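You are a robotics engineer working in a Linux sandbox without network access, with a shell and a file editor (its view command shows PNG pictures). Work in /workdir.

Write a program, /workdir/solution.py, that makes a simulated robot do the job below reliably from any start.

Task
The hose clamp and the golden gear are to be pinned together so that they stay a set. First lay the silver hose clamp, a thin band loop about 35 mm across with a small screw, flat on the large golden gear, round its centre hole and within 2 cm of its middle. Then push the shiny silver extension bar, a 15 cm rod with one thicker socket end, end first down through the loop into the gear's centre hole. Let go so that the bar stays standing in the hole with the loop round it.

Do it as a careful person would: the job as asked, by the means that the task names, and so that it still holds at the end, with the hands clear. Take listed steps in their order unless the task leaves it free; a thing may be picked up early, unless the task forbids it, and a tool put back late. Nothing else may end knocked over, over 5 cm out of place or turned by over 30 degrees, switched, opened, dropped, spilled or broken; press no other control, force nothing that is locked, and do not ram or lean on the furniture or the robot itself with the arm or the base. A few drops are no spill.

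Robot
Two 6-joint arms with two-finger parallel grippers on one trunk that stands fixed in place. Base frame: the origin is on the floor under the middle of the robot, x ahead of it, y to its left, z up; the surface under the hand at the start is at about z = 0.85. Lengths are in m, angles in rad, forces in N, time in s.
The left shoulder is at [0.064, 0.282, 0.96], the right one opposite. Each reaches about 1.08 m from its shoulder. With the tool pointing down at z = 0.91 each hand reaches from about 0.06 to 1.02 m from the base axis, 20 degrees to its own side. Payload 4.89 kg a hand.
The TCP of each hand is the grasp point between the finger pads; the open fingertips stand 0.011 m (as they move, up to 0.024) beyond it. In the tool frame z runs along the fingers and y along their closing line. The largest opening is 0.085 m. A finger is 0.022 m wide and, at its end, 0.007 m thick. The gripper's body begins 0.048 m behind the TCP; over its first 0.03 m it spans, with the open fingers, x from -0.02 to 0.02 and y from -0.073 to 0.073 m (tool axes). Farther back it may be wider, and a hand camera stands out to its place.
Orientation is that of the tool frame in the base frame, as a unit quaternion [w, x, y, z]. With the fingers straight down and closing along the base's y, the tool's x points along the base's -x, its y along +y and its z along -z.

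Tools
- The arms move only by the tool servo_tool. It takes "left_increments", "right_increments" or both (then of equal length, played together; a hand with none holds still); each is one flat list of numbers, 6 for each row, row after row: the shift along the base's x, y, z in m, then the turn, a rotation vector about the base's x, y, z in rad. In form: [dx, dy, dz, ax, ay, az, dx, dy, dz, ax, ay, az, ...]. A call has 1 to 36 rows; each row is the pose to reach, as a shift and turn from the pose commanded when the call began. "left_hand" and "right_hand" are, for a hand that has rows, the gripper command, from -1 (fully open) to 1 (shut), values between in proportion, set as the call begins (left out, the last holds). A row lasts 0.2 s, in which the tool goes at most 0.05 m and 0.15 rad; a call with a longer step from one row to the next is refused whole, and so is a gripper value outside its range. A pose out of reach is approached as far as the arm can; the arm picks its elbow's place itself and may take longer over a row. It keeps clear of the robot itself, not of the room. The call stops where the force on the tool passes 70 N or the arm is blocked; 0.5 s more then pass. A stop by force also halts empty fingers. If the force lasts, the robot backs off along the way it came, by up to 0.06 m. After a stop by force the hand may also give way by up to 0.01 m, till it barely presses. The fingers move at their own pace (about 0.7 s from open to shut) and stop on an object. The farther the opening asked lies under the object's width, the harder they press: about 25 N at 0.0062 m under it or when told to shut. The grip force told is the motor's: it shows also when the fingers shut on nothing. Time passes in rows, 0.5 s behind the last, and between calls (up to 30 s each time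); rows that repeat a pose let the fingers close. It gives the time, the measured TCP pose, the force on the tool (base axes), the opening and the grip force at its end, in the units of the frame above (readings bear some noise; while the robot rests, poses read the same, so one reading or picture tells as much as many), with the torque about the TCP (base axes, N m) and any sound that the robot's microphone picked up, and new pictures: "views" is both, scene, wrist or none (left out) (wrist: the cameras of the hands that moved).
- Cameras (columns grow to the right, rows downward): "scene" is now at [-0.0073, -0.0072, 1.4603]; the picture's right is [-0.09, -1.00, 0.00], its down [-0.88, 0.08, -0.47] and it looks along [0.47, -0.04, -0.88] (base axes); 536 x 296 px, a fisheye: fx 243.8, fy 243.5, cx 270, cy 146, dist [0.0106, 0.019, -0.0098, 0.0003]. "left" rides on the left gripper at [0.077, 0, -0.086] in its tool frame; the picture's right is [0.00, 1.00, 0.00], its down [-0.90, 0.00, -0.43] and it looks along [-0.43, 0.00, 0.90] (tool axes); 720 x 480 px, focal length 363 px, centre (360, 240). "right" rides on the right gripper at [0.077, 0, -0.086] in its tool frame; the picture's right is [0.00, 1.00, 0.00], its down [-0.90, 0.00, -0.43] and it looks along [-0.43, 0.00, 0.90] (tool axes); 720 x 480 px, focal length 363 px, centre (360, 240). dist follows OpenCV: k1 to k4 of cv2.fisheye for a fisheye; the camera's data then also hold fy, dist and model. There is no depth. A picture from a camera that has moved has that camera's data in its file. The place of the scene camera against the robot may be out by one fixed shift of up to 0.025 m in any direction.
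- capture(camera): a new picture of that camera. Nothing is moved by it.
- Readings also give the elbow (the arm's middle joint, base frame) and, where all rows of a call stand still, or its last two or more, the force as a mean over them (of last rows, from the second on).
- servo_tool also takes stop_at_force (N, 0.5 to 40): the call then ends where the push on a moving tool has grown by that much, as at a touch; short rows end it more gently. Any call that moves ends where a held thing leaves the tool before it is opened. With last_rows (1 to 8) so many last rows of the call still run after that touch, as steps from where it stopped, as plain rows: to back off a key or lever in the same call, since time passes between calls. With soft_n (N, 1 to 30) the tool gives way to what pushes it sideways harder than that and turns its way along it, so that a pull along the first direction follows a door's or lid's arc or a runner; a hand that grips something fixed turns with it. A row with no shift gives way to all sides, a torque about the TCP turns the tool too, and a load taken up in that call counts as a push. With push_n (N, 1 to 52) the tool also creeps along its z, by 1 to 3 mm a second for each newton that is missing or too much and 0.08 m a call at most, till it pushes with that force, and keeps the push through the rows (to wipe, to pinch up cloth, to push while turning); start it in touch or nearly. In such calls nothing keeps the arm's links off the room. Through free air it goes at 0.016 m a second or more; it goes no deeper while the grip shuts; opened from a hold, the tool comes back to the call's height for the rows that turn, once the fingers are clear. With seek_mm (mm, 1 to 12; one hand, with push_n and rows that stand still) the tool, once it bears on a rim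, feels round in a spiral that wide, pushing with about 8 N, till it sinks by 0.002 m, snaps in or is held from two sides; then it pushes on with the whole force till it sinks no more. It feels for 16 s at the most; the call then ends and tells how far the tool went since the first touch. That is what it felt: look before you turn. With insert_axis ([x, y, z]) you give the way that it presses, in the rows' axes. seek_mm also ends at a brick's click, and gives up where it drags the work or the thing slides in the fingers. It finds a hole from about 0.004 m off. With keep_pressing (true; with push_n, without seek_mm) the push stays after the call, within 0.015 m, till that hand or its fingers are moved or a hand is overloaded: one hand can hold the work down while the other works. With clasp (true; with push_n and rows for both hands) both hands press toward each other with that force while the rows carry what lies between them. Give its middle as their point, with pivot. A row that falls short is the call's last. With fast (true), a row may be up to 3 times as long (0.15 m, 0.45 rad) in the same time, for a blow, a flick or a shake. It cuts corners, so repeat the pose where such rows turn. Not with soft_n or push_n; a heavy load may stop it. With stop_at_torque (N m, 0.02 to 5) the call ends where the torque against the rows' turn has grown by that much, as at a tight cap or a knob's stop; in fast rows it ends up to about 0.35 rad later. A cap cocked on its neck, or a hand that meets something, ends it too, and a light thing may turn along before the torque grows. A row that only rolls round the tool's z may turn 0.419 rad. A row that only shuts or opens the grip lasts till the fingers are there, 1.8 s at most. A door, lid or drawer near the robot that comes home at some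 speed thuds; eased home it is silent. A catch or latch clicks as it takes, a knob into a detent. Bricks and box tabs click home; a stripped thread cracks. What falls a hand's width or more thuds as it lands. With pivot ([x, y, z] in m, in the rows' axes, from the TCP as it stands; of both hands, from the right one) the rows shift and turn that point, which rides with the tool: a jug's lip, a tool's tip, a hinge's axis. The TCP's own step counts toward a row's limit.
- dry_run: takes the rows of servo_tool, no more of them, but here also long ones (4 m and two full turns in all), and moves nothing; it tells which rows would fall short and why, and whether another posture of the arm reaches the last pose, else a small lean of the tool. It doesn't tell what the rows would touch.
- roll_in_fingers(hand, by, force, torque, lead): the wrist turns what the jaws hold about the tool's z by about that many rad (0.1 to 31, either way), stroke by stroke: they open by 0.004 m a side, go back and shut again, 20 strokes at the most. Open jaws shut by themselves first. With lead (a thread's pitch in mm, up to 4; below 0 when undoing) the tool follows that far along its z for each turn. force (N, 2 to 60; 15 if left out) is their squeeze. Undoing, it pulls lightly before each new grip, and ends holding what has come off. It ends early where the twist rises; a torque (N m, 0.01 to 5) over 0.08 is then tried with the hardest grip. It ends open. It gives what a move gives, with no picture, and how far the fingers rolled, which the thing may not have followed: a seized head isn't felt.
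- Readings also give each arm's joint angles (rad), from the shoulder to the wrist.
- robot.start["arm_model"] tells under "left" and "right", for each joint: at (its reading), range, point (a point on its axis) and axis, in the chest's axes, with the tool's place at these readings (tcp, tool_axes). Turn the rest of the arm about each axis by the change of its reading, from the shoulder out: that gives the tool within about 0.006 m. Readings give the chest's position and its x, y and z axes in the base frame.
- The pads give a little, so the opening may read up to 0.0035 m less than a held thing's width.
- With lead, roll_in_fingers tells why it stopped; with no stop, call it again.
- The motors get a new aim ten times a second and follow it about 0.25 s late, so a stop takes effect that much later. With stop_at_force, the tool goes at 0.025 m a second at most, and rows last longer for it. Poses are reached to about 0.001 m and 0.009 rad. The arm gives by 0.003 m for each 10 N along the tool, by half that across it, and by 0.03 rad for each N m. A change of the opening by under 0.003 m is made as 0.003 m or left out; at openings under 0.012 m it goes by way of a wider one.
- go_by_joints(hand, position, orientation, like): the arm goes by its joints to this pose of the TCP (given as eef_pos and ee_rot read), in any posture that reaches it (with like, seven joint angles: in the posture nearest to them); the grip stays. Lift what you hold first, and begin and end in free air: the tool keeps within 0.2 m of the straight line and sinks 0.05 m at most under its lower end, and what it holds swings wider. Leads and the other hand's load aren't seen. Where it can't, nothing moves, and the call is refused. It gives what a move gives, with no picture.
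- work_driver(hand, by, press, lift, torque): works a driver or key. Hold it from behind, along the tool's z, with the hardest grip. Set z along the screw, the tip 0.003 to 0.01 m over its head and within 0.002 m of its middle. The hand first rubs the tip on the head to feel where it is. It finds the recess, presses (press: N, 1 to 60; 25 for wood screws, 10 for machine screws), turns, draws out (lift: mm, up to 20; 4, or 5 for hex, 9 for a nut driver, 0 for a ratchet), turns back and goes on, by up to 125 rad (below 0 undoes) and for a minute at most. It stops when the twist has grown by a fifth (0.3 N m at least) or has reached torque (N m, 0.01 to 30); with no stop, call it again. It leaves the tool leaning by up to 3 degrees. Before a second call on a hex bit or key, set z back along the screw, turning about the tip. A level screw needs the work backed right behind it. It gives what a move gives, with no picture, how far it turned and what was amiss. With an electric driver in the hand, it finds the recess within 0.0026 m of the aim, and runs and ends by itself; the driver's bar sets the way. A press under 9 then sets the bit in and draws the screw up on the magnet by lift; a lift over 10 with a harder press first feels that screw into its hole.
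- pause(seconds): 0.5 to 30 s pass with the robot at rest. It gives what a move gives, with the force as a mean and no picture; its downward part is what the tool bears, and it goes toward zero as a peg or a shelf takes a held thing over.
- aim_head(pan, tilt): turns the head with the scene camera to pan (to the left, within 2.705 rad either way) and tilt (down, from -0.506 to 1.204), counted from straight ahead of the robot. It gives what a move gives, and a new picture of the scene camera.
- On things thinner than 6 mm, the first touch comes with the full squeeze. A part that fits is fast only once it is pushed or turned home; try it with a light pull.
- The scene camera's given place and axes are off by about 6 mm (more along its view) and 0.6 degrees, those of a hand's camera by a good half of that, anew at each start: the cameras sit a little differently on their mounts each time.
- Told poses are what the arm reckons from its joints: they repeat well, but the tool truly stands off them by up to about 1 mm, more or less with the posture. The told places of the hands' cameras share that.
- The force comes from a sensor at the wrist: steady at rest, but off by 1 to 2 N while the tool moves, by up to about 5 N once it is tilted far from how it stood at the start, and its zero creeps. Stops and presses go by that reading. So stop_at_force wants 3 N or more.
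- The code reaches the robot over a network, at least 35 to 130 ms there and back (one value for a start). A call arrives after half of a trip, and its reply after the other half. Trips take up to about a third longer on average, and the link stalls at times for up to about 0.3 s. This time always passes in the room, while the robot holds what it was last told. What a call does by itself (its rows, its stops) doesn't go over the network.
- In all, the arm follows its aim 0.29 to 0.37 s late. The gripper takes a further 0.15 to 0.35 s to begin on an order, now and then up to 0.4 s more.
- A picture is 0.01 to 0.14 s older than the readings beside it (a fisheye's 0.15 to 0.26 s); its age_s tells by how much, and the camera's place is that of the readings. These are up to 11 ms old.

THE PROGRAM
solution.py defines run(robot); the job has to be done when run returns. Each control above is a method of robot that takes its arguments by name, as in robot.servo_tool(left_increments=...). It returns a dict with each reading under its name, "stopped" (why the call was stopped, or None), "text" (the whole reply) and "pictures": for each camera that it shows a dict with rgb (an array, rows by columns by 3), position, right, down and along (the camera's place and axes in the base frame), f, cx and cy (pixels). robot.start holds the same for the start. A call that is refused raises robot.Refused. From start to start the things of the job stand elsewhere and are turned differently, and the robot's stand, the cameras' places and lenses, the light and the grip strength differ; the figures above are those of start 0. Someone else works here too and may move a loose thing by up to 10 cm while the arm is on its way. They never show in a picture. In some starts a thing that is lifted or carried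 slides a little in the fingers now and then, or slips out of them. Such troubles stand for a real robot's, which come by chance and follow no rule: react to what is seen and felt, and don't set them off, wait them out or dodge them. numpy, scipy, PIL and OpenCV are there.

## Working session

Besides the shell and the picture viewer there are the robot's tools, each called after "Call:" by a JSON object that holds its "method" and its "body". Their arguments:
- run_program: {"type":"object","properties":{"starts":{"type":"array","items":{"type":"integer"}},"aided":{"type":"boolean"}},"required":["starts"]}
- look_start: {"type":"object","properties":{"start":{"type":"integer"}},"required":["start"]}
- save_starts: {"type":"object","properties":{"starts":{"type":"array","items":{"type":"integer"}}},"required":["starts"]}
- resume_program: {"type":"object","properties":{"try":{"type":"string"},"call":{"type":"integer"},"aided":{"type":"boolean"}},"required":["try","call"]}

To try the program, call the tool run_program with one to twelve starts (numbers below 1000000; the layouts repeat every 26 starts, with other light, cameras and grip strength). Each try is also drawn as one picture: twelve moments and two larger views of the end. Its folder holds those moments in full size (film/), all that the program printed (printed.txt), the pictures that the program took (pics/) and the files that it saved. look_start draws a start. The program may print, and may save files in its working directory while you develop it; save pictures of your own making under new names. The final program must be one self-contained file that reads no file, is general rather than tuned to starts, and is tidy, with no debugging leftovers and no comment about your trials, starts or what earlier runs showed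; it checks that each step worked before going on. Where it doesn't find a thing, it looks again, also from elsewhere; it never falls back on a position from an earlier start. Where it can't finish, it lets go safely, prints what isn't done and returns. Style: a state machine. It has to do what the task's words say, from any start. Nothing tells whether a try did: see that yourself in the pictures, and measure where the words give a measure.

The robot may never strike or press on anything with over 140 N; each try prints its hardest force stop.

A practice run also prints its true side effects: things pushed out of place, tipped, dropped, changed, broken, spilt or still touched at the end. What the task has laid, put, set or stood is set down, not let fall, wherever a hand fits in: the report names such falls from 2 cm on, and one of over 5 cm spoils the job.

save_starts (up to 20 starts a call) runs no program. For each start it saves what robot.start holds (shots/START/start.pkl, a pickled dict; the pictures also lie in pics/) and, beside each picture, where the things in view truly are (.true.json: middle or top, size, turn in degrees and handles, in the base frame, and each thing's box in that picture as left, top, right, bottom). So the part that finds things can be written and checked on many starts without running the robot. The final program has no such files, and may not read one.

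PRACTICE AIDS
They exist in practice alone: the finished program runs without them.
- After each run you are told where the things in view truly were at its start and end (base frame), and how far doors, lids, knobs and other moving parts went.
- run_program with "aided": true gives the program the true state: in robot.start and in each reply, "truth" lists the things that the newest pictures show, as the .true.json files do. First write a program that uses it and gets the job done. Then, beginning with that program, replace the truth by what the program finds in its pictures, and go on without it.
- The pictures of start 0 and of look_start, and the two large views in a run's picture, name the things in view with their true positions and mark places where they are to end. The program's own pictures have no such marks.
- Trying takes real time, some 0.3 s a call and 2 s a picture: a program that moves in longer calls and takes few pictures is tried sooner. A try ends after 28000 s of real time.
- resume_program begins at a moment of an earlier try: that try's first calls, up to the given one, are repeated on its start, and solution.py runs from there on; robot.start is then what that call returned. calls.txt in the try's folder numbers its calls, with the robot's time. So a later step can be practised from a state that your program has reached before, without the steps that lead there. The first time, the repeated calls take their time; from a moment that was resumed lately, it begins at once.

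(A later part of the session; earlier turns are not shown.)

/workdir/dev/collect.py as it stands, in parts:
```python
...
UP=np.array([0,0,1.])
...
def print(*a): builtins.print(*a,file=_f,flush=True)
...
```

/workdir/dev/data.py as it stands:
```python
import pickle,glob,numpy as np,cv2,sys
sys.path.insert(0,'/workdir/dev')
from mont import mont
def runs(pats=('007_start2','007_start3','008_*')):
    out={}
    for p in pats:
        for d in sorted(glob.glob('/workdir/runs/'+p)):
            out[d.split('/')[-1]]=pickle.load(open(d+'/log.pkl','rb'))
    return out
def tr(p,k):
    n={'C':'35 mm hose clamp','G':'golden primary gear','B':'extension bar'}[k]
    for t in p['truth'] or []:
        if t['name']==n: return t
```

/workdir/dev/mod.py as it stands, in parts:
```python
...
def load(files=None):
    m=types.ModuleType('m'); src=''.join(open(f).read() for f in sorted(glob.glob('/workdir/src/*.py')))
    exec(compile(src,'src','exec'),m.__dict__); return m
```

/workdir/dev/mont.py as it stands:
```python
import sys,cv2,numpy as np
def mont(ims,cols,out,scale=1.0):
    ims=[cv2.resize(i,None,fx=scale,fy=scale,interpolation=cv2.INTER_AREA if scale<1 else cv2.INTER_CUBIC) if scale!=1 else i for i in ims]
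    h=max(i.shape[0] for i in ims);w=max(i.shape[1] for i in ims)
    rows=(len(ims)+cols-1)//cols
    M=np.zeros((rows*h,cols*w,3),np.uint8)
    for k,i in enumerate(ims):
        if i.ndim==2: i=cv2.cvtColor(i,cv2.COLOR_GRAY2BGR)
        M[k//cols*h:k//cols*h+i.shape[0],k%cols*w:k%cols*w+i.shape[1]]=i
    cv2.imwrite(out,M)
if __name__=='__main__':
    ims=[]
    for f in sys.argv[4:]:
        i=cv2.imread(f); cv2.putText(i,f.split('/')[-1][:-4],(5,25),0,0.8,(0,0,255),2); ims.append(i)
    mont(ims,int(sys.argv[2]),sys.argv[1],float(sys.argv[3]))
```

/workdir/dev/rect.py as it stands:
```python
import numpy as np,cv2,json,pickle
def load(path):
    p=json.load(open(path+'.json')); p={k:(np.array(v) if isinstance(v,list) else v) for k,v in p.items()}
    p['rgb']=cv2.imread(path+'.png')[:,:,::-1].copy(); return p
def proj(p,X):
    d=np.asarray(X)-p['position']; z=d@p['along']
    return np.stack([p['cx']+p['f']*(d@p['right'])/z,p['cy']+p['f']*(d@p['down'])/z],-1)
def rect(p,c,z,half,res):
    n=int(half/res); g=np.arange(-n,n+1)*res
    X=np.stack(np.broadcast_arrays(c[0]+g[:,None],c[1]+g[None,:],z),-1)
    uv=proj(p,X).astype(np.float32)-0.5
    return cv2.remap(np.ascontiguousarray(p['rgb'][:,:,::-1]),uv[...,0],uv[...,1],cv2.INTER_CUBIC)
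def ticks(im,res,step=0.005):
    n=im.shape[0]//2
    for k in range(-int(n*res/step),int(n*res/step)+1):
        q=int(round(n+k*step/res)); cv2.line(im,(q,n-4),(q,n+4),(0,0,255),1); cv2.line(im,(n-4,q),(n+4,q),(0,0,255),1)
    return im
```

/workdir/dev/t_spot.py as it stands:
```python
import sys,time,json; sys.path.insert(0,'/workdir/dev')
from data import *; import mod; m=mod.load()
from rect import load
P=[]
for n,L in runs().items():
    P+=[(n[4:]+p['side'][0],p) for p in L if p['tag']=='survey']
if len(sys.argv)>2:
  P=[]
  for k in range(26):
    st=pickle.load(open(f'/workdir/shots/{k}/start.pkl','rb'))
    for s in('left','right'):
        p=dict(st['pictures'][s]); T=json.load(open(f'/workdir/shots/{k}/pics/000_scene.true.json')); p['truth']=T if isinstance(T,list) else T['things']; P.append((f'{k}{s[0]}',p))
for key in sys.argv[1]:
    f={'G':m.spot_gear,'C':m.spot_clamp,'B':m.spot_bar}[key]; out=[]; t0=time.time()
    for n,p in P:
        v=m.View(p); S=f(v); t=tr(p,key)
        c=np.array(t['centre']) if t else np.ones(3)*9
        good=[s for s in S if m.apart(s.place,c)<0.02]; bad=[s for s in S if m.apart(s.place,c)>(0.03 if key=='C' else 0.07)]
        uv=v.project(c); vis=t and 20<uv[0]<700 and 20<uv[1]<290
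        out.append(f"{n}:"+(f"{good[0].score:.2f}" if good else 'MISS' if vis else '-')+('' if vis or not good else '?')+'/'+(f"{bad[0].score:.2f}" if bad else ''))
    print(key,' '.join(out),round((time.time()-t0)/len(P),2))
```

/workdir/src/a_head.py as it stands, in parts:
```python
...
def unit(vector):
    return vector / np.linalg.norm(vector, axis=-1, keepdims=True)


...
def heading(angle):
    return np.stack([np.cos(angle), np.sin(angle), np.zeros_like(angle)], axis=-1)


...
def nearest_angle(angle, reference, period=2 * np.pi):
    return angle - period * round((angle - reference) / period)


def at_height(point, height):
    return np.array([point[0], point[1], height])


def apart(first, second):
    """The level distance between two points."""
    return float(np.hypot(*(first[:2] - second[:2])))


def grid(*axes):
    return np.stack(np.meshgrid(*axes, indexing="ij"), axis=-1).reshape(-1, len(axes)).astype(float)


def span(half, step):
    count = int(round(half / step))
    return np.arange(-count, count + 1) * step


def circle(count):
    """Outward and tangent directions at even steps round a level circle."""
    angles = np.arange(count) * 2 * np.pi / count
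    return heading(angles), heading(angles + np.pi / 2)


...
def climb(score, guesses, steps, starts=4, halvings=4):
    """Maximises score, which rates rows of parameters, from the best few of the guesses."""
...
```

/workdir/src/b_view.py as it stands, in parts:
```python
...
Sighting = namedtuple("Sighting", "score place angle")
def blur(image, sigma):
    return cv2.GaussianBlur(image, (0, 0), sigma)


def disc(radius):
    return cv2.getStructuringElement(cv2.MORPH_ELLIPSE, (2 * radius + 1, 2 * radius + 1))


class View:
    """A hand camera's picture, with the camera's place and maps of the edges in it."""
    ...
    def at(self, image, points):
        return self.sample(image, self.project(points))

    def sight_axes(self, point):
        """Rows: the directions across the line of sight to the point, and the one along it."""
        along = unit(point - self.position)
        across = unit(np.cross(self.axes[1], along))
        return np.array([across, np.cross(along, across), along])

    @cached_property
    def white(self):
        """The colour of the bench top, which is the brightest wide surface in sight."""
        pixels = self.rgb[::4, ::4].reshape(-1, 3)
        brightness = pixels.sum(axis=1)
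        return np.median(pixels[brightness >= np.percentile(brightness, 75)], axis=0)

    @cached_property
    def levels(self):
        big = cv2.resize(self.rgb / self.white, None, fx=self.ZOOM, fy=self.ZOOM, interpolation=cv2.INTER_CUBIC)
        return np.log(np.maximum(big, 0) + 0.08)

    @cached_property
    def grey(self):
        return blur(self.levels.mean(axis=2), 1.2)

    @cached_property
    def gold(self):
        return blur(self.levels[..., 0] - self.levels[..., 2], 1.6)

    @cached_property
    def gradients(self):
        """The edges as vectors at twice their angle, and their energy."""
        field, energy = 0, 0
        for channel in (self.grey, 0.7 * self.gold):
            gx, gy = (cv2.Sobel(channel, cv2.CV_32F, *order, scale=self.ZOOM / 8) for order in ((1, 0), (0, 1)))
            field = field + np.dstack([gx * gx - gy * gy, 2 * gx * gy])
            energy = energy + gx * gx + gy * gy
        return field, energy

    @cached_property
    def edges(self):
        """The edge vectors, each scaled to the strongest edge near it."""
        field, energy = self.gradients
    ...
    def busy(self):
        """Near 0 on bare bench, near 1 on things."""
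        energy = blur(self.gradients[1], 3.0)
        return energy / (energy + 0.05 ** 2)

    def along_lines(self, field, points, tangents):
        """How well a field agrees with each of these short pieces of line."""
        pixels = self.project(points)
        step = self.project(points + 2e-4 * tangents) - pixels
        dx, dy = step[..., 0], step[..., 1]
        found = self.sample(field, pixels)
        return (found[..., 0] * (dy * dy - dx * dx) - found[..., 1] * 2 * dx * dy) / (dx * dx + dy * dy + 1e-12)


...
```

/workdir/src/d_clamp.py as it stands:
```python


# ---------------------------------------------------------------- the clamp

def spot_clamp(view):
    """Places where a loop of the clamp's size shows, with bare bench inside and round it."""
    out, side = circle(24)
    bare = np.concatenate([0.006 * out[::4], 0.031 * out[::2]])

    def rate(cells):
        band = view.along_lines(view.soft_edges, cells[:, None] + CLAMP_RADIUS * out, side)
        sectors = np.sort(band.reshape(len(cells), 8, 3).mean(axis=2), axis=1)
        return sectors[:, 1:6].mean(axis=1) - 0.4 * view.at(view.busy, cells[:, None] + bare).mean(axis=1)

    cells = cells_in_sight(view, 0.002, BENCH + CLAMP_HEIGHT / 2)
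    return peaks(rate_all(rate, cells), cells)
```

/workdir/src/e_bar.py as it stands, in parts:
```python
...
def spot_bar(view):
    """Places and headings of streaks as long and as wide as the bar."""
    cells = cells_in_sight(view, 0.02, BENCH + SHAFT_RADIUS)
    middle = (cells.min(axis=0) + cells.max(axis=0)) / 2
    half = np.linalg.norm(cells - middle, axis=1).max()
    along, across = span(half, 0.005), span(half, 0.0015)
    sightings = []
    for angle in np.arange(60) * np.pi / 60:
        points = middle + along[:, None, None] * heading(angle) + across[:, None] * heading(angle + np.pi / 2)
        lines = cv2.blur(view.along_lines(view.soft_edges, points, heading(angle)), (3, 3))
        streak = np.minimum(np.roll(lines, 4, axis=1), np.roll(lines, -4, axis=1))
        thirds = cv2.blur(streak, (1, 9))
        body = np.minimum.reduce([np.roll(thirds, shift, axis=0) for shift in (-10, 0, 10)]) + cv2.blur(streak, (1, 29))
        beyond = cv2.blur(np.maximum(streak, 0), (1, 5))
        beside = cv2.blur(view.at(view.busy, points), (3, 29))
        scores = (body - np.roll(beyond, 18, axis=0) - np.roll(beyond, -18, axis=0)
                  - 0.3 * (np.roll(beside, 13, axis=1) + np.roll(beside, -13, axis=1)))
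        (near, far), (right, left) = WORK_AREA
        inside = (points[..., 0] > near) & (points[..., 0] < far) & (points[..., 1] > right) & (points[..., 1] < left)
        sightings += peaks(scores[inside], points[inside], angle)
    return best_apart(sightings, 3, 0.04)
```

View /tmp/a.png

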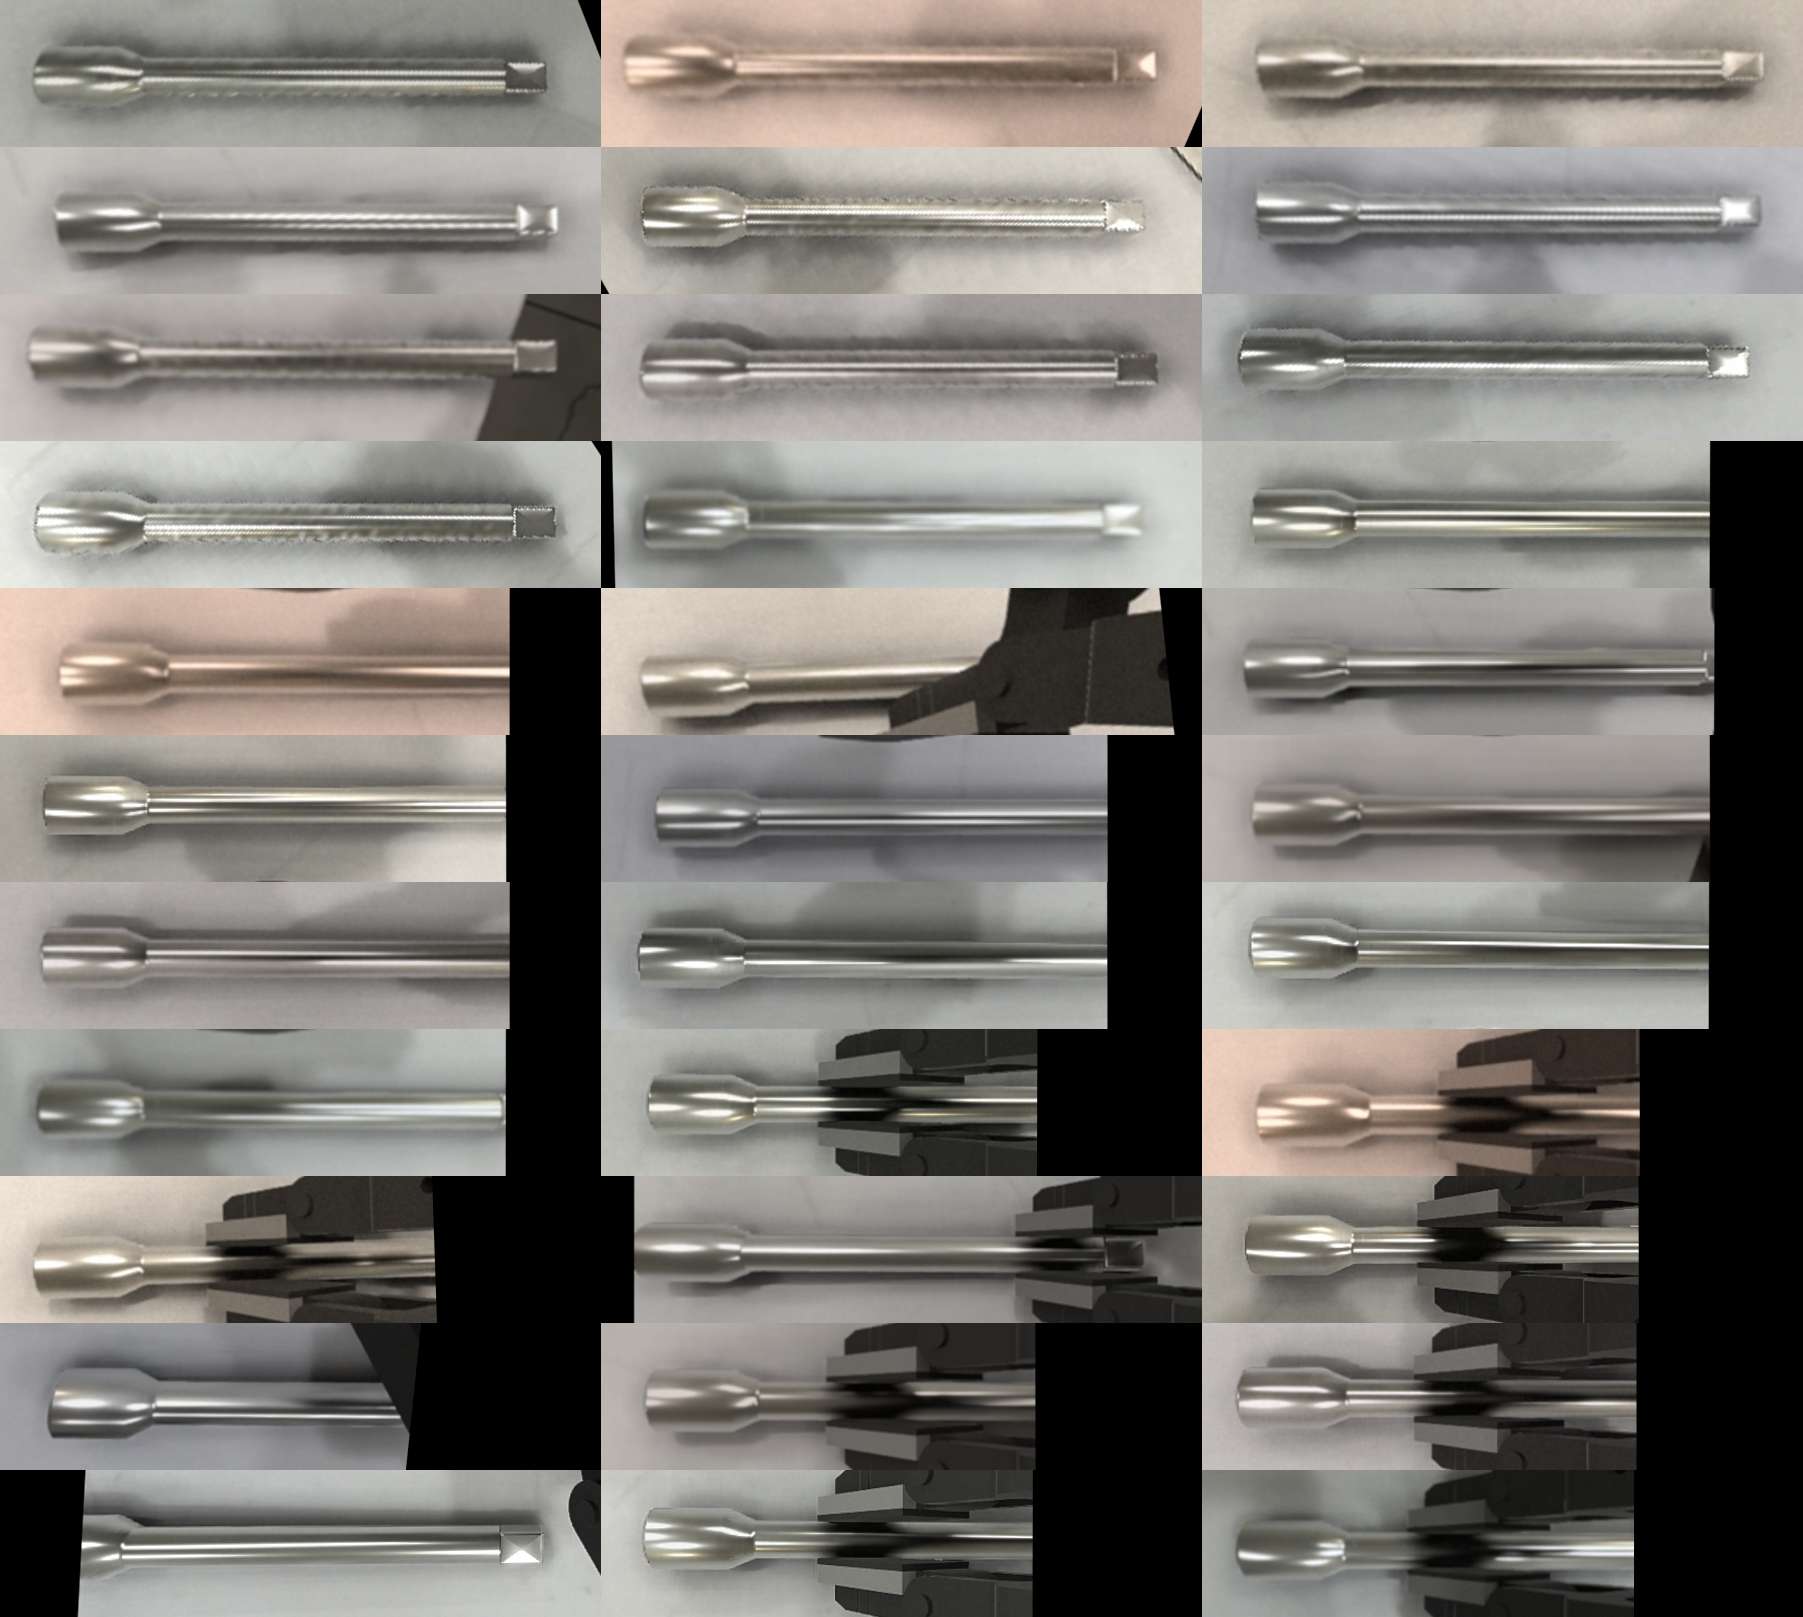

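```bash
cd /workdir && python - <<'E'
s=open('src/b_view.py').read()
s=s.replace('''        """Near 0 on bare bench, near 1 on things."""
        energy = blur(self.gradients[1], 3.0)
        return energy / (energy + 0.05 ** 2)
''','''        """Near 0 on bare bench, near 1 on things and on the dark floor."""
        energy = blur(self.gradients[1], 3.0)
        return np.maximum(energy / (energy + 0.05 ** 2), np.clip((-self.grey - 0.6) / 0.4, 0, 1))
''')
open('src/b_view.py','w').write(s)
E
cat >> src/e_bar.py <<'E'


def bar_marks():
    """The bar's outline and ridges. Rows: the distance from the socket end, the offsets to the side
    and toward the viewer, the tangent in the same three directions, and a weight."""
    marks = []

    def flank(distances, radii, slope, weight):
        for (distance, radius), sign in itertools.product(np.broadcast(distances, radii), (-1, 1)):
            marks.append([distance, sign * radius, 0, 1, sign * slope, 0, weight])

    def ridge(distance, radius, weight):
        for angle in span(0.9, 0.3):
            marks.append([distance, radius * np.sin(angle), radius * np.cos(angle), 0, np.cos(angle), -np.sin(angle), weight])

    flank(np.linspace(0.003, 0.020, 7), SOCKET_RADIUS, 0, 1.0)
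    flank([0.0245, 0.0265, 0.0285], [0.0084, 0.0076, 0.0068], -0.4, 1.5)
    flank(np.linspace(0.034, 0.135, 22), SHAFT_RADIUS, 0, 0.5)
    ridge(0.0, 0.0088, 2.0)
    ridge(0.0312, SHAFT_RADIUS, 1.5)
    ridge(BAR_LENGTH - 0.012, 0.0052, 1.0)
    ridge(BAR_LENGTH, 0.0045, 1.0)
    return np.array(marks)


BAR_MARKS = bar_marks()


def rate_bar(view, field, tips, axes, marks=BAR_MARKS):
    """How well the picture shows bars with these socket ends and directions."""
    sides = unit(np.cross(axes, tips - view.position))
    frames = np.stack([axes, sides, np.cross(axes, sides)], axis=1)
    found = view.along_lines(field, tips[:, None] + marks[:, :3] @ frames, marks[:, 3:6] @ frames)
    return found @ marks[:, 6] / marks[:, 6].sum()


def lying_bar(places, angles):
    """Socket ends and directions of bars lying on the bench with these middles and headings."""
    axes = heading(angles) - 0.025 * UP
    return places * [1, 1, 0] + (BENCH + SOCKET_RADIUS) * UP - BAR_LENGTH / 2 * heading(angles), axes


def fit_lying_bar(view, guess, reach=0.012, marks=BAR_MARKS):
    """The bar's middle and its heading from the socket end, near the guess and the same way round."""
    frame = heading(guess.angle + np.array([0, np.pi / 2]))

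    def rate(field, rows):
        return rate_bar(view, field, *lying_bar(guess.place + rows[:, :2] @ frame, guess.angle + rows[:, 2]), marks)

    guesses = grid(span(reach, 0.001), span(0.007, 0.001), span(0.09, 0.015))
    _, rough = climb(lambda rows: rate(view.soft_edges, rows), guesses, (0.0005, 0.0005, 0.007), 3, 1)
    guesses = rough + grid(span(0.001, 0.0005), span(0.002, 0.0005), span(0.02, 0.005))
    value, best = climb(lambda rows: rate(view.edges, rows), guesses, (0.0003, 0.0003, 0.003), 2, 2)
    return Sighting(value, guess.place + best[:2] @ frame, guess.angle + best[2])
E
cat > dev/t_bar.py <<'E'
import sys,time,json; sys.path.insert(0,'/workdir/dev')
from data import *; import mod; m=mod.load()
ims=[]
for n,L in runs().items():
    s=n[4:]
    for p in L:
        if p['tag']=='bar' or (p['tag']=='survey' and p['side']=='right'):
            v=m.View(p); t=tr(p,'B'); a=np.radians(t['yaw']); S=m.spot_bar(v); s+=f" | {p['tag']}"
            for g in S:
                f=[m.fit_lying_bar(v,g._replace(angle=m.nearest_angle(g.angle,a+k*np.pi,np.pi))) for k in(0,1)]
                if m.apart(g.place,np.array(t['centre']))<0.03:
                    e=(f[0].place-t['centre'])*1000
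                    s+=f" T({g.score:.2f}) {f[0].score:.2f}/{f[1].score:.2f} e={e@m.heading(a):.1f},{e@m.heading(a+np.pi/2):.1f},{np.degrees(f[0].angle-a):.1f}"
                    if p['tag']=='bar':
                        pts=m.at_height(f[0].place,0.858)+m.span(0.09,0.0003)[None,:,None]*m.heading(f[0].angle)+m.span(0.018,0.0003)[:,None,None]*m.heading(f[0].angle+np.pi/2)
                        ims.append(v.at(v.rgb/v.white*200,pts)[:,:,::-1].clip(0,255))
                else: s+=f" F({g.score:.2f}) {max(x.score for x in f):.2f}"
    print(s)
M=np.mean(ims,0).astype(np.uint8); M=cv2.resize(M,None,fx=3,fy=3,interpolation=cv2.INTER_CUBIC)
for mk in m.BAR_MARKS: cv2.circle(M,(int(901.5+(mk[0]-0.075)*1e4),int(181.5+mk[1]*1e4)),2,(0,0,255),-1)
cv2.imwrite('/tmp/a.png',M)
E
python dev/t_bar.py
```

```text
start2 | survey T(0.44) 0.29/0.20 e=-1.5,6.4,-1.4 F(0.03) 0.06 F(0.02) 0.19 | bar T(0.51) 0.26/0.20 e=-2.4,4.9,0.3 F(0.06) 0.10 F(0.05) 0.11
start3 | survey T(0.57) 0.32/0.22 e=-3.0,-2.4,-0.7 F(0.13) 0.29 F(0.13) 0.27 | bar T(0.50) 0.24/0.21 e=1.3,-0.7,-1.7 F(0.05) 0.11 F(0.03) 0.16
start1 | survey T(0.47) 0.25/0.21 e=3.2,-6.5,-0.4 F(0.07) 0.10 F(0.04) 0.18 | bar T(0.44) 0.26/0.23 e=3.4,3.2,-0.2 F(0.08) 0.12 F(0.03) 0.10
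start11 | survey T(0.39) 0.23/0.25 e=-0.3,-4.8,0.8 F(0.07) 0.09 F(0.05) 0.08 | bar T(0.47) 0.25/0.26 e=1.8,-1.2,1.5 F(0.06) 0.14 F(0.05) 0.16
start12 | survey T(0.46) 0.28/0.17 e=-2.4,5.8,0.5 F(0.05) 0.09 F(0.04) 0.20 | bar T(0.42) 0.26/0.16 e=-2.9,-4.6,0.1 F(0.09) 0.12 F(0.05) 0.15
start13 | survey T(0.46) 0.27/0.22 e=1.4,1.4,-1.4 F(0.10) 0.13 F(0.02) 0.25 | bar T(0.46) 0.38/0.23 e=2.3,-2.4,-0.1 F(0.08) 0.11 F(0.04) 0.11
start4 | survey T(0.36) 0.27/0.23 e=-1.4,0.3,-0.4 F(0.10) 0.27 F(0.07) 0.08 | bar T(0.52) 0.25/0.21 e=-5.2,2.0,-0.0 F(0.10) 0.17 F(0.04) 0.29
start5 | survey T(0.49) 0.23/0.21 e=-1.0,3.5,-1.1 F(0.04) 0.10 F(0.03) 0.05 | bar T(0.41) 0.27/0.19 e=1.4,-3.0,1.2 F(0.06) 0.10 F(0.01) 0.11
start6 | survey T(0.44) 0.23/0.18 e=-2.3,-5.0,1.7 F(0.12) 0.11 F(0.05) 0.09 | bar T(0.47) 0.27/0.20 e=-2.2,-1.8,0.7 F(0.07) 0.09 F(0.03) 0.12
start7 | survey T(0.47) 0.24/0.21 e=-2.4,-0.9,0.8 F(0.04) 0.11 F(0.03) 0.11 | bar T(0.36) 0.25/0.20 e=-1.3,6.1,0.7 F(0.04) 0.09 F(0.04) 0.12
start8 | survey T(0.40) 0.29/0.23 e=-0.8,5.1,0.8 F(0.11) 0.24 F(0.04) 0.21 | bar T(0.50) 0.33/0.21 e=-1.4,5.2,0.5 F(0.07) 0.13 F(0.06) 0.11
```

View /tmp/a.png

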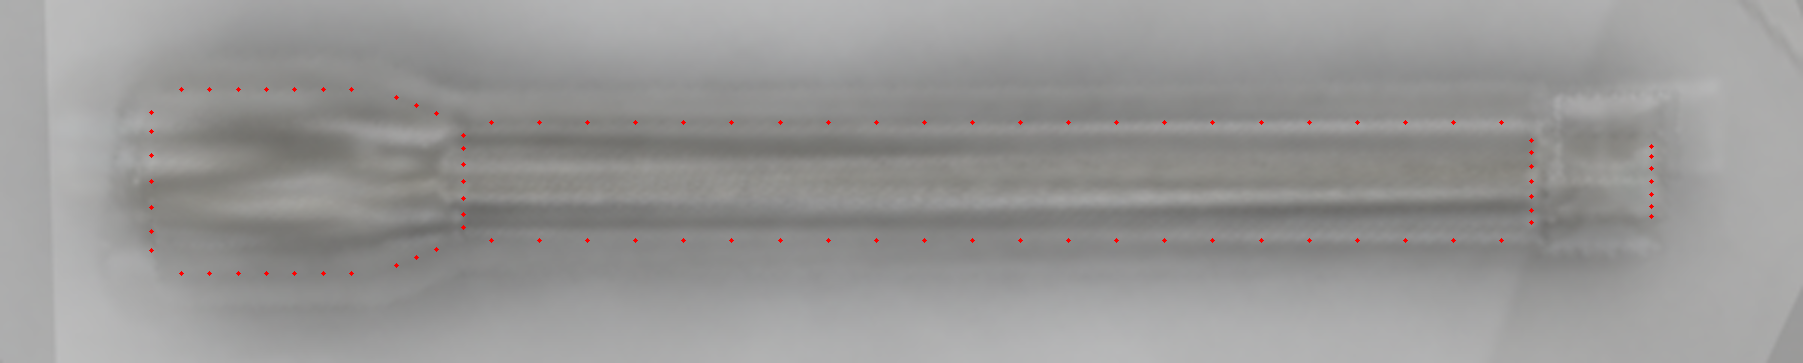

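```bash
cd /workdir && cat > /tmp/crop.py <<'E'
import sys; sys.path.insert(0,'/workdir/dev')
from data import *; from rect import *; import mod; m=mod.load()
ims=[]
R=runs(('007_start2','007_start3','008_*'))
for tag in ('bar',):
  for n,L in R.items():
    p=[p for p in L if p['tag']==tag][0]; t=tr(p,'B')
    v=m.View(p); a=np.radians(t['yaw'])
    pts=np.array(t['centre'])+m.span(0.09,0.0003)[None,:,None]*m.heading(a)+m.span(0.022,0.0003)[:,None,None]*m.heading(a+np.pi/2)
    ims.append(v.at(v.rgb,pts)[:,:,::-1].astype(np.uint8))
    e=np.sqrt(m.blur((v.grey-m.blur(v.grey,2.0))**2,1.5)); fl=np.median(e); print(n,fl)
    h=e**2/(e**2+(0.008+2*fl)**2)
    ims.append((v.at(h,pts)*255).astype(np.uint8))
    a1=v.along_lines(v.edges,pts,m.heading(a)); a2=v.along_lines(v.edges,pts,m.heading(a+np.pi/4))
    ims.append((np.dstack([a1,a2,-a1]).clip(0,1)*255).astype(np.uint8))
mont(ims,3,'/tmp/a.png')
E
python /tmp/crop.py
```

```text
007_start2 0.0034148358
007_start3 0.0032039813
008_start1 0.0033903692
008_start11 0.0017488651
008_start12 0.0030846104
008_start13 0.0018702236
008_start4 0.0012412153
008_start5 0.0030432804
008_start6 0.0021907445
008_start7 0.0020079347
008_start8 0.0018288691
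```

View /tmp/a.png

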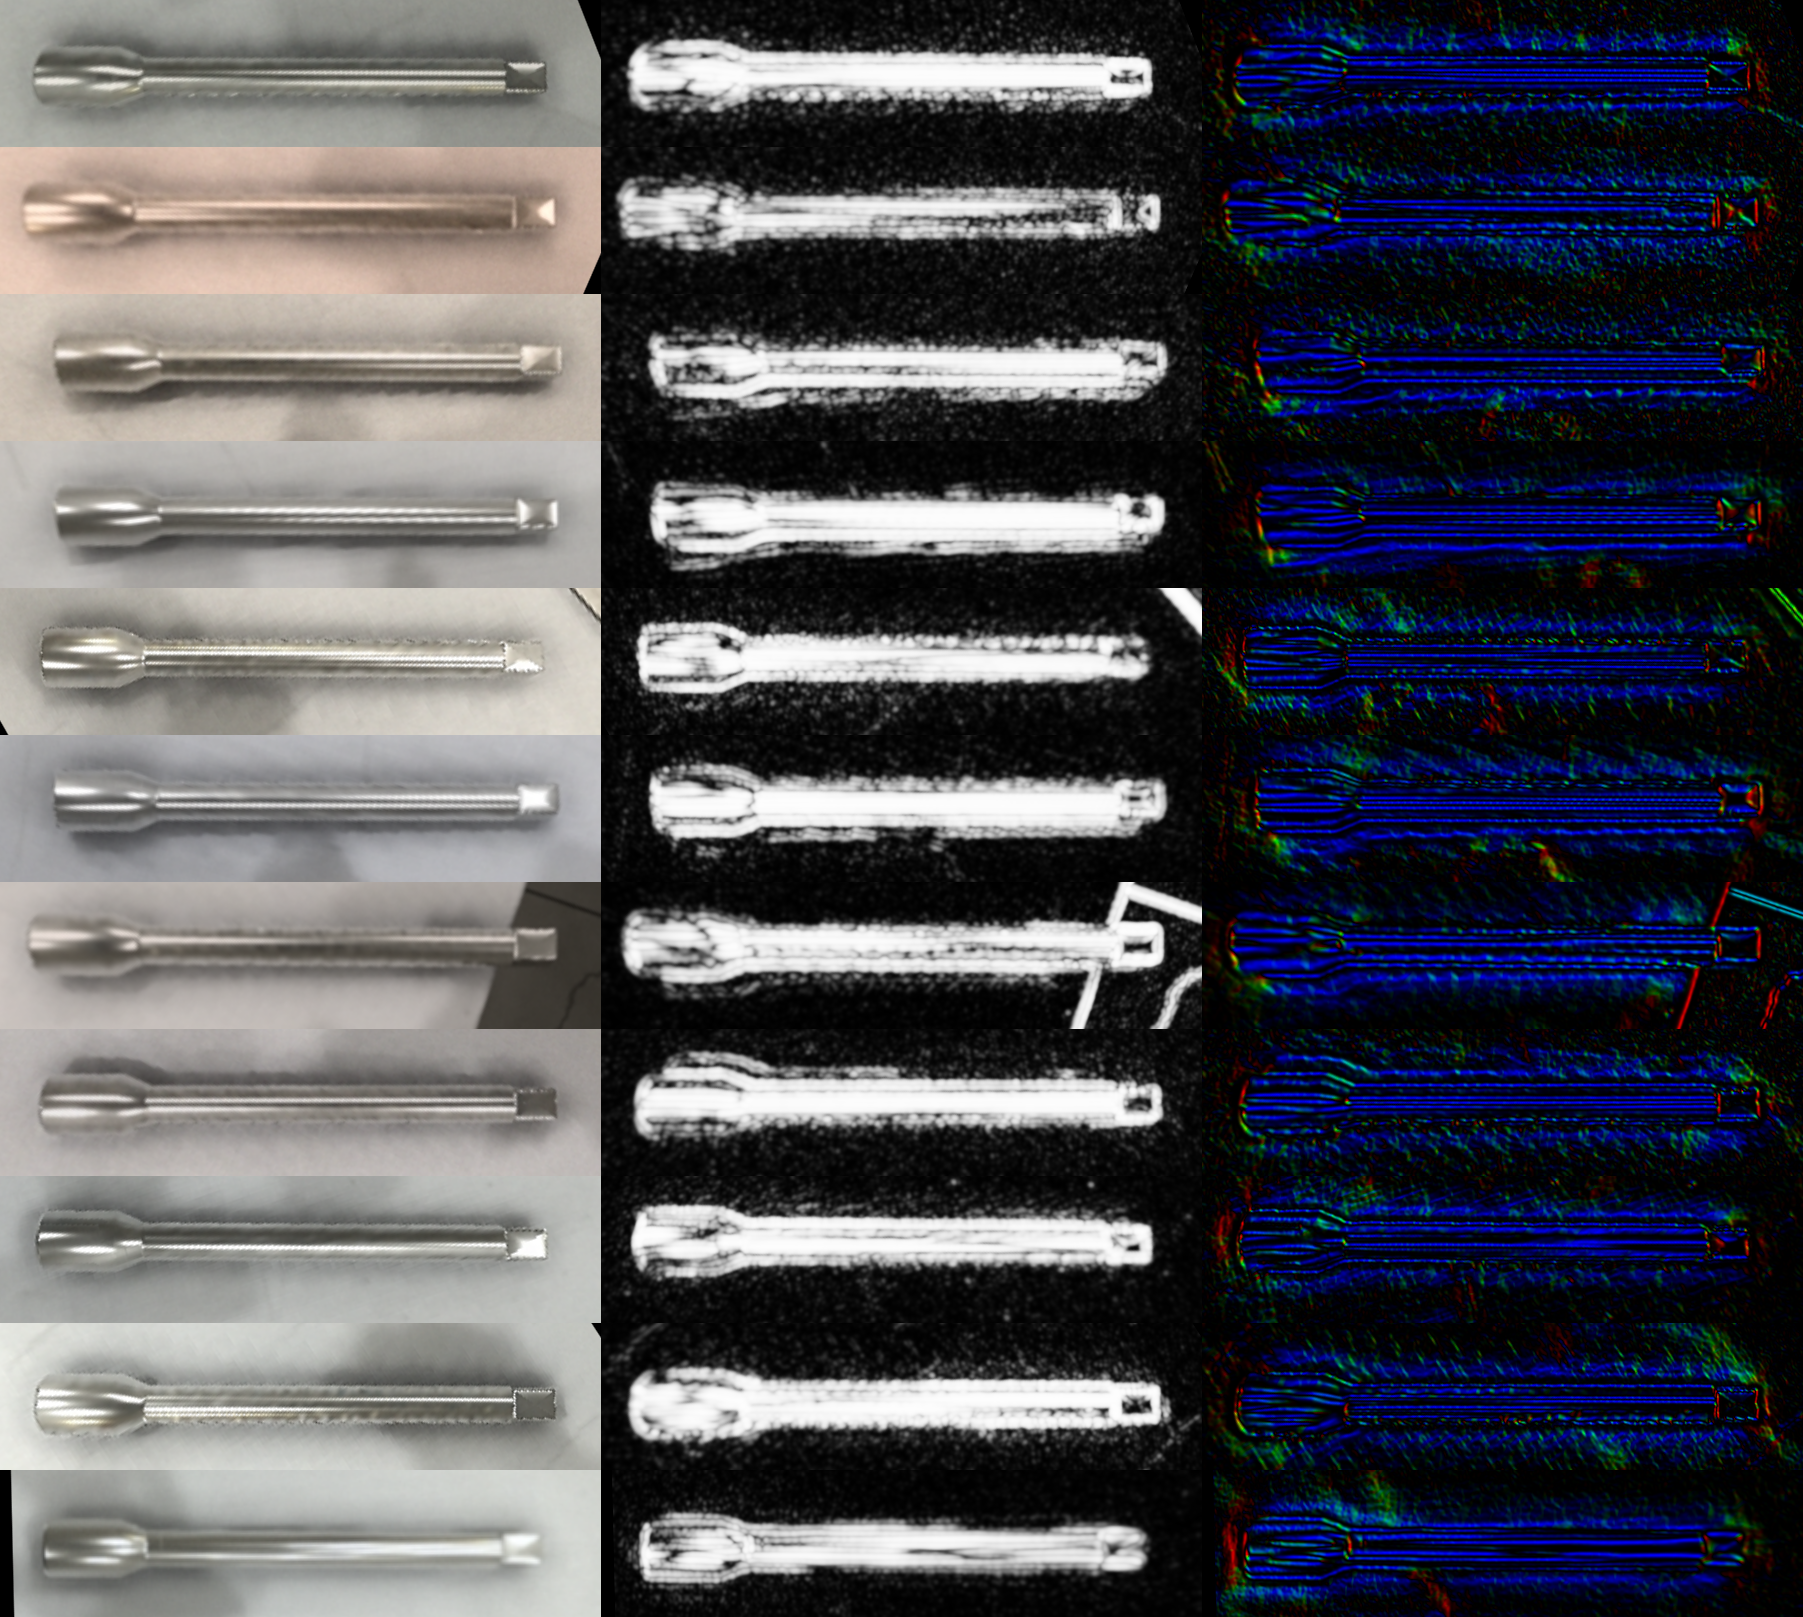

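```bash
cd /workdir && python - <<'E'
s=open('src/b_view.py').read()
a=s.index('    @cached_property\n    def gradients'); b=s.index('    def along_lines')
s=s[:a]+'''    @cached_property
    def edges(self):
        """Edge strength, scaled to the strongest edge nearby, as a vector at twice the edge's angle."""
        field, energy = 0, 0
        for channel in (self.grey, 0.7 * self.gold):
            gx, gy = (cv2.Sobel(channel, cv2.CV_32F, *order, scale=self.ZOOM / 8) for order in ((1, 0), (0, 1)))
            field = field + np.dstack([gx * gx - gy * gy, 2 * gx * gy])
            energy = energy + gx * gx + gy * gy
        return field / (blur(cv2.dilate(energy, disc(4)), 2.0) + 0.025 ** 2)[..., None]

    @cached_property
    def soft_edges(self):
        return blur(self.edges, 2.0)

    @cached_property
    def detail(self):
        """Near 1 on metal, which is full of sharp glints; near 0 on the bench and in soft shadows."""
        energy = blur((self.grey - blur(self.grey, 2.0)) ** 2, 1.5)
        grain = np.sqrt(np.median(energy[::4, ::4][self.grey[::4, ::4] > -0.5]))
        return energy / (energy + (0.008 + 2 * grain) ** 2)

    @cached_property
    def not_bench(self):
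        return np.maximum(self.detail, np.clip((-self.grey - 0.6) / 0.4, 0, 1))

'''+s[b:]
open('src/b_view.py','w').write(s)
for f in('src/d_clamp.py','src/e_bar.py'):
    s=open(f).read().replace('view.busy','view.not_bench'); open(f,'w').write(s)
s=open('src/e_bar.py').read()
s=s[:s.index('def bar_marks')]+'''def bar_marks():
    """Points of the bar's outline and of the ridges across it. Rows: the distance from the socket
    end, the offsets to the side and toward the viewer, and the tangent in the same three directions."""
    profile = [(distance, SOCKET_RADIUS, 0) for distance in np.linspace(0.003, 0.020, 10)]
    profile += [(0.0245, 0.0084, -0.4), (0.0265, 0.0076, -0.4), (0.0285, 0.0068, -0.4)]
    profile += [(distance, SHAFT_RADIUS, 0) for distance in np.linspace(0.034, 0.136, 27)]
    profile += [(distance, 0.0048, 0) for distance in (0.141, 0.144, 0.147)]
    flanks = [[distance, sign * radius, 0, 1, sign * slope, 0] for distance, radius, slope in profile for sign in (-1, 1)]
    ridges = [[distance, radius * np.sin(angle), radius * np.cos(angle), 0, np.cos(angle), -np.sin(angle)]
              for distance, radius in ((0, 0.0088), (0.0312, SHAFT_RADIUS), (0.1385, 0.0052), (BAR_LENGTH, 0.0045))
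              for angle in span(0.9, 0.3)]
    return np.array(flanks), np.array(ridges)


BAR_FLANKS, BAR_RIDGES = bar_marks()


def bar_frames(view, tips, axes):
    sides = unit(np.cross(axes, tips - view.position))
    return np.stack([axes, sides, np.cross(axes, sides)], axis=1)


def bar_edges(view, field, tips, axes, marks):
    """How well the picture's edges follow the marks of bars with these socket ends and directions."""
    frames = bar_frames(view, tips, axes)
    return view.along_lines(field, tips[:, None] + marks[:, :3] @ frames, marks[:, 3:] @ frames).mean(axis=1)


def bar_silhouette(view, tips, axes, length):
    """How well the fine detail in the picture fills these bars, up to a length, and ends at their outline."""
    ends = np.array([[end, side, 0] for end in (0, BAR_LENGTH) for side in span(0.004, 0.001)])
    outline = np.concatenate([BAR_FLANKS[:, :3], ends])
    outward = np.concatenate([np.sign(BAR_FLANKS[:, :3]) * [0, 1, 0], np.sign(ends - BAR_LENGTH / 2) * [1, 0, 0]])
    outline, outward = outline[outline[:, 0] <= length], outward[outline[:, 0] <= length]
    frames = bar_frames(view, tips, axes)
    inside, outside = (view.at(view.detail, tips[:, None] + (outline + shift * outward) @ frames) for shift in (-0.0005, 0.003))
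    return (inside - outside).mean(axis=1)


def lying_bar(places, angles):
    """Socket ends and directions of bars lying on the bench with these middles and headings."""
    return places * [1, 1, 0] + (BENCH + SOCKET_RADIUS) * UP - BAR_LENGTH / 2 * heading(angles), heading(angles) - 0.025 * UP


def fit_lying_bar(view, guess, length=BAR_LENGTH):
    """The bar's middle and its heading from the socket end, near the guess and the same way round."""
    frame = heading(guess.angle + np.array([0, np.pi / 2]))
    ridges = BAR_RIDGES[BAR_RIDGES[:, 0] <= length]

    def rate(rows):
        tips, axes = lying_bar(guess.place + rows[:, :2] @ frame, guess.angle + rows[:, 2])
        return bar_silhouette(view, tips, axes, length) + 0.5 * bar_edges(view, view.soft_edges, tips, axes, ridges)

    guesses = grid(span(0.015, 0.0015), span(0.009, 0.001), span(0.1, 0.02))
    value, best = climb(rate, guesses, (0.001, 0.0005, 0.01), 4, 2)
    return Sighting(value, guess.place + best[:2] @ frame, guess.angle + best[2])
'''
open('src/e_bar.py','w').write(s)
s=open('dev/t_bar.py').read().replace('m.BAR_MARKS','np.r_[m.BAR_FLANKS,m.BAR_RIDGES]'); open('dev/t_bar.py','w').write(s)
E
python dev/t_bar.py;python dev/t_spot.py CB; python dev/t_spot.py CB all
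```

```text
start2 | survey T(0.45) 0.64/0.43 e=-1.5,0.3,-0.1 F(0.03) 0.09 F(0.02) 0.07 | bar T(0.51) 0.61/0.40 e=-1.1,1.4,0.3 F(0.06) 0.15 F(0.05) 0.29
start3 | survey T(0.57) 0.43/0.34 e=-2.9,-4.6,0.4 F(0.12) 0.36 F(0.12) 0.28 | bar T(0.49) 0.54/0.39 e=1.2,-1.6,-0.9 F(0.05) 0.30 F(0.03) 0.08
start1 | survey T(0.48) 0.52/0.36 e=2.4,-2.3,-0.1 F(0.07) 0.13 F(0.01) 0.25 | bar T(0.44) 0.45/0.41 e=1.6,0.4,2.4 F(0.08) 0.24 F(0.03) 0.18
start11 | survey T(0.40) 0.46/0.43 e=3.6,1.6,-1.9 F(0.07) 0.05 F(0.05) 0.03 | bar T(0.47) 0.53/0.44 e=1.9,2.5,2.2 F(0.06) 0.17 F(0.03) 0.15
start12 | survey T(0.46) 0.62/0.46 e=-2.3,1.0,-0.3 F(0.05) 0.06 F(0.02) 0.14 | bar T(0.43) 0.72/0.47 e=-2.5,-1.0,-0.1 F(0.10) 0.31 F(0.04) 0.33
start13 | survey T(0.49) 0.47/0.32 e=1.9,-2.5,0.4 F(0.13) 0.23 F(0.02) 0.27 | bar T(0.48) 0.56/0.38 e=2.4,-2.5,-0.0 F(0.07) 0.25 F(0.05) 0.13
start4 | survey T(0.36) 0.48/0.34 e=-2.1,-3.3,-0.1 F(0.09) 0.37 F(0.08) 0.06 | bar T(0.52) 0.58/0.42 e=2.1,-3.0,0.1 F(0.10) 0.29 F(0.02) 0.40
start5 | survey T(0.50) 0.48/0.32 e=-0.2,-1.6,-1.0 F(0.05) 0.17 F(0.03) 0.12 | bar T(0.42) 0.54/0.37 e=1.5,0.5,-0.3 F(0.11) 0.24 F(0.05) 0.11
start6 | survey T(0.45) 0.59/0.37 e=-3.2,-1.1,0.3 F(0.09) 0.23 F(0.05) 0.07 | bar T(0.47) 0.64/0.43 e=-0.8,-1.9,0.3 F(0.06) 0.19 F(0.02) 0.17
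start7 | survey T(0.48) 0.53/0.43 e=2.2,4.7,0.4 F(0.04) 0.16 F(0.01) 0.04 | bar T(0.37) 0.67/0.46 e=1.0,2.2,-0.1 F(0.04) 0.24 F(0.02) 0.16
start8 | survey T(0.40) 0.57/0.40 e=-0.8,2.2,-0.6 F(0.10) 0.33 F(0.04) 0.15 | bar T(0.50) 0.65/0.46 e=-2.0,0.9,0.4 F(0.06) 0.16 F(0.06) 0.21
C start2l:0.29/0.03 start2r:0.34/0.07 start3l:0.25?/0.05 start3r:-/0.02 start1l:0.23/0.04 start1r:-/0.06 start11l:0.36/0.01 start11r:-/0.06 start12l:0.34/0.03 start12r:-/0.04 start13l:-/0.02 start13r:-/0.04 start4l:0.31/0.05 start4r:-/0.06 start5l:0.36/0.08 start5r:-/0.04 start6l:0.19/0.04 start6r:-/0.06 start7l:0.19/0.06 start7r:-/0.06 start8l:0.30/0.04 start8r:-/0.10 0.32
B start2l:0.49/0.01 start2r:0.45/0.03 start3l:0.44/0.04 start3r:0.57/0.12 start1l:-/0.01 start1r:0.48/0.07 start11l:-/0.04 start11r:0.40/0.07 start12l:-/0.01 start12r:0.46/0.05 start13l:-/0.04 start13r:0.49/0.02 start4l:-/0.01 start4r:0.36/0.09 start5l:0.07?/0.03 start5r:0.50/0.03 start6l:0.03?/0.00 start6r:0.45/0.09 start7l:-/0.00 start7r:0.48/0.04 start8l:-/0.01 start8r:0.40/0.10 1.02
C 0l:-/0.03 0r:0.28/0.01 1l:0.18?/0.00 1r:0.28?/0.01 2l:-/0.00 2r:-/0.09 3l:0.32?/0.01 3r:-/0.06 4l:0.23?/0.01 4r:-/0.04 5l:0.29/0.01 5r:-/0.01 6l:0.29?/0.01 6r:0.21?/0.01 7l:0.22/0.02 7r:-/0.00 8l:0.23?/0.02 8r:-/0.08 9l:0.22?/0.02 9r:0.23/0.01 10l:0.24/0.01 10r:-/0.01 11l:0.28/0.03 11r:-/0.01 12l:0.23/0.01 12r:-/0.08 13l:0.24/0.01 13r:-/0.07 14l:0.22/0.00 14r:-/0.03 15l:0.23?/0.00 15r:-/0.02 16l:0.26/0.01 16r:-/0.03 17l:0.32/0.01 17r:-/0.10 18l:0.37/0.01 18r:-/0.08 19l:0.23/0.01 19r:0.20/0.10 20l:0.31/0.01 20r:-/0.09 21l:0.34/0.02 21r:-/0.01 22l:0.13?/0.00 22r:-/0.00 23l:0.29/0.01 23r:-/0.03 24l:0.32/0.02 24r:0.21/0.01 25l:0.21?/0.01 25r:-/0.01 0.35
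B 0l:0.42/0.07 0r:0.54/0.13 1l:-/0.05 1r:0.46/0.14 2l:0.35/0.11 2r:0.39/0.04 3l:0.41/0.22 3r:0.43/0.18 4l:-/0.12 4r:0.46/0.09 5l:-/0.12 5r:0.47/0.14 6l:-/0.02 6r:0.47/0.03 7l:-/0.18 7r:0.34/0.02 8l:-/0.04 8r:0.50/0.06 9l:-/0.14 9r:0.35?/0.01 10l:-/0.01 10r:0.41/0.08 11l:-/0.01 11r:0.50/0.03 12l:0.03?/0.08 12r:0.30?/0.03 13l:0.29/0.02 13r:0.47/0.00 14l:-/0.03 14r:0.38/0.01 15l:0.46?/0.30 15r:0.50?/0.02 16l:0.42/0.01 16r:MISS/0.00 17l:-/0.18 17r:0.57/0.10 18l:-/0.20 18r:0.57/0.26 19l:-/0.00 19r:0.45/0.09 20l:0.40?/0.13 20r:0.40/0.06 21l:-/0.31 21r:0.38/0.02 22l:-/0.02 22r:0.43/0.26 23l:-/0.04 23r:0.57/0.08 24l:-/0.03 24r:0.39/0.03 25l:-/0.00 25r:0.41?/0.01 1.29
```

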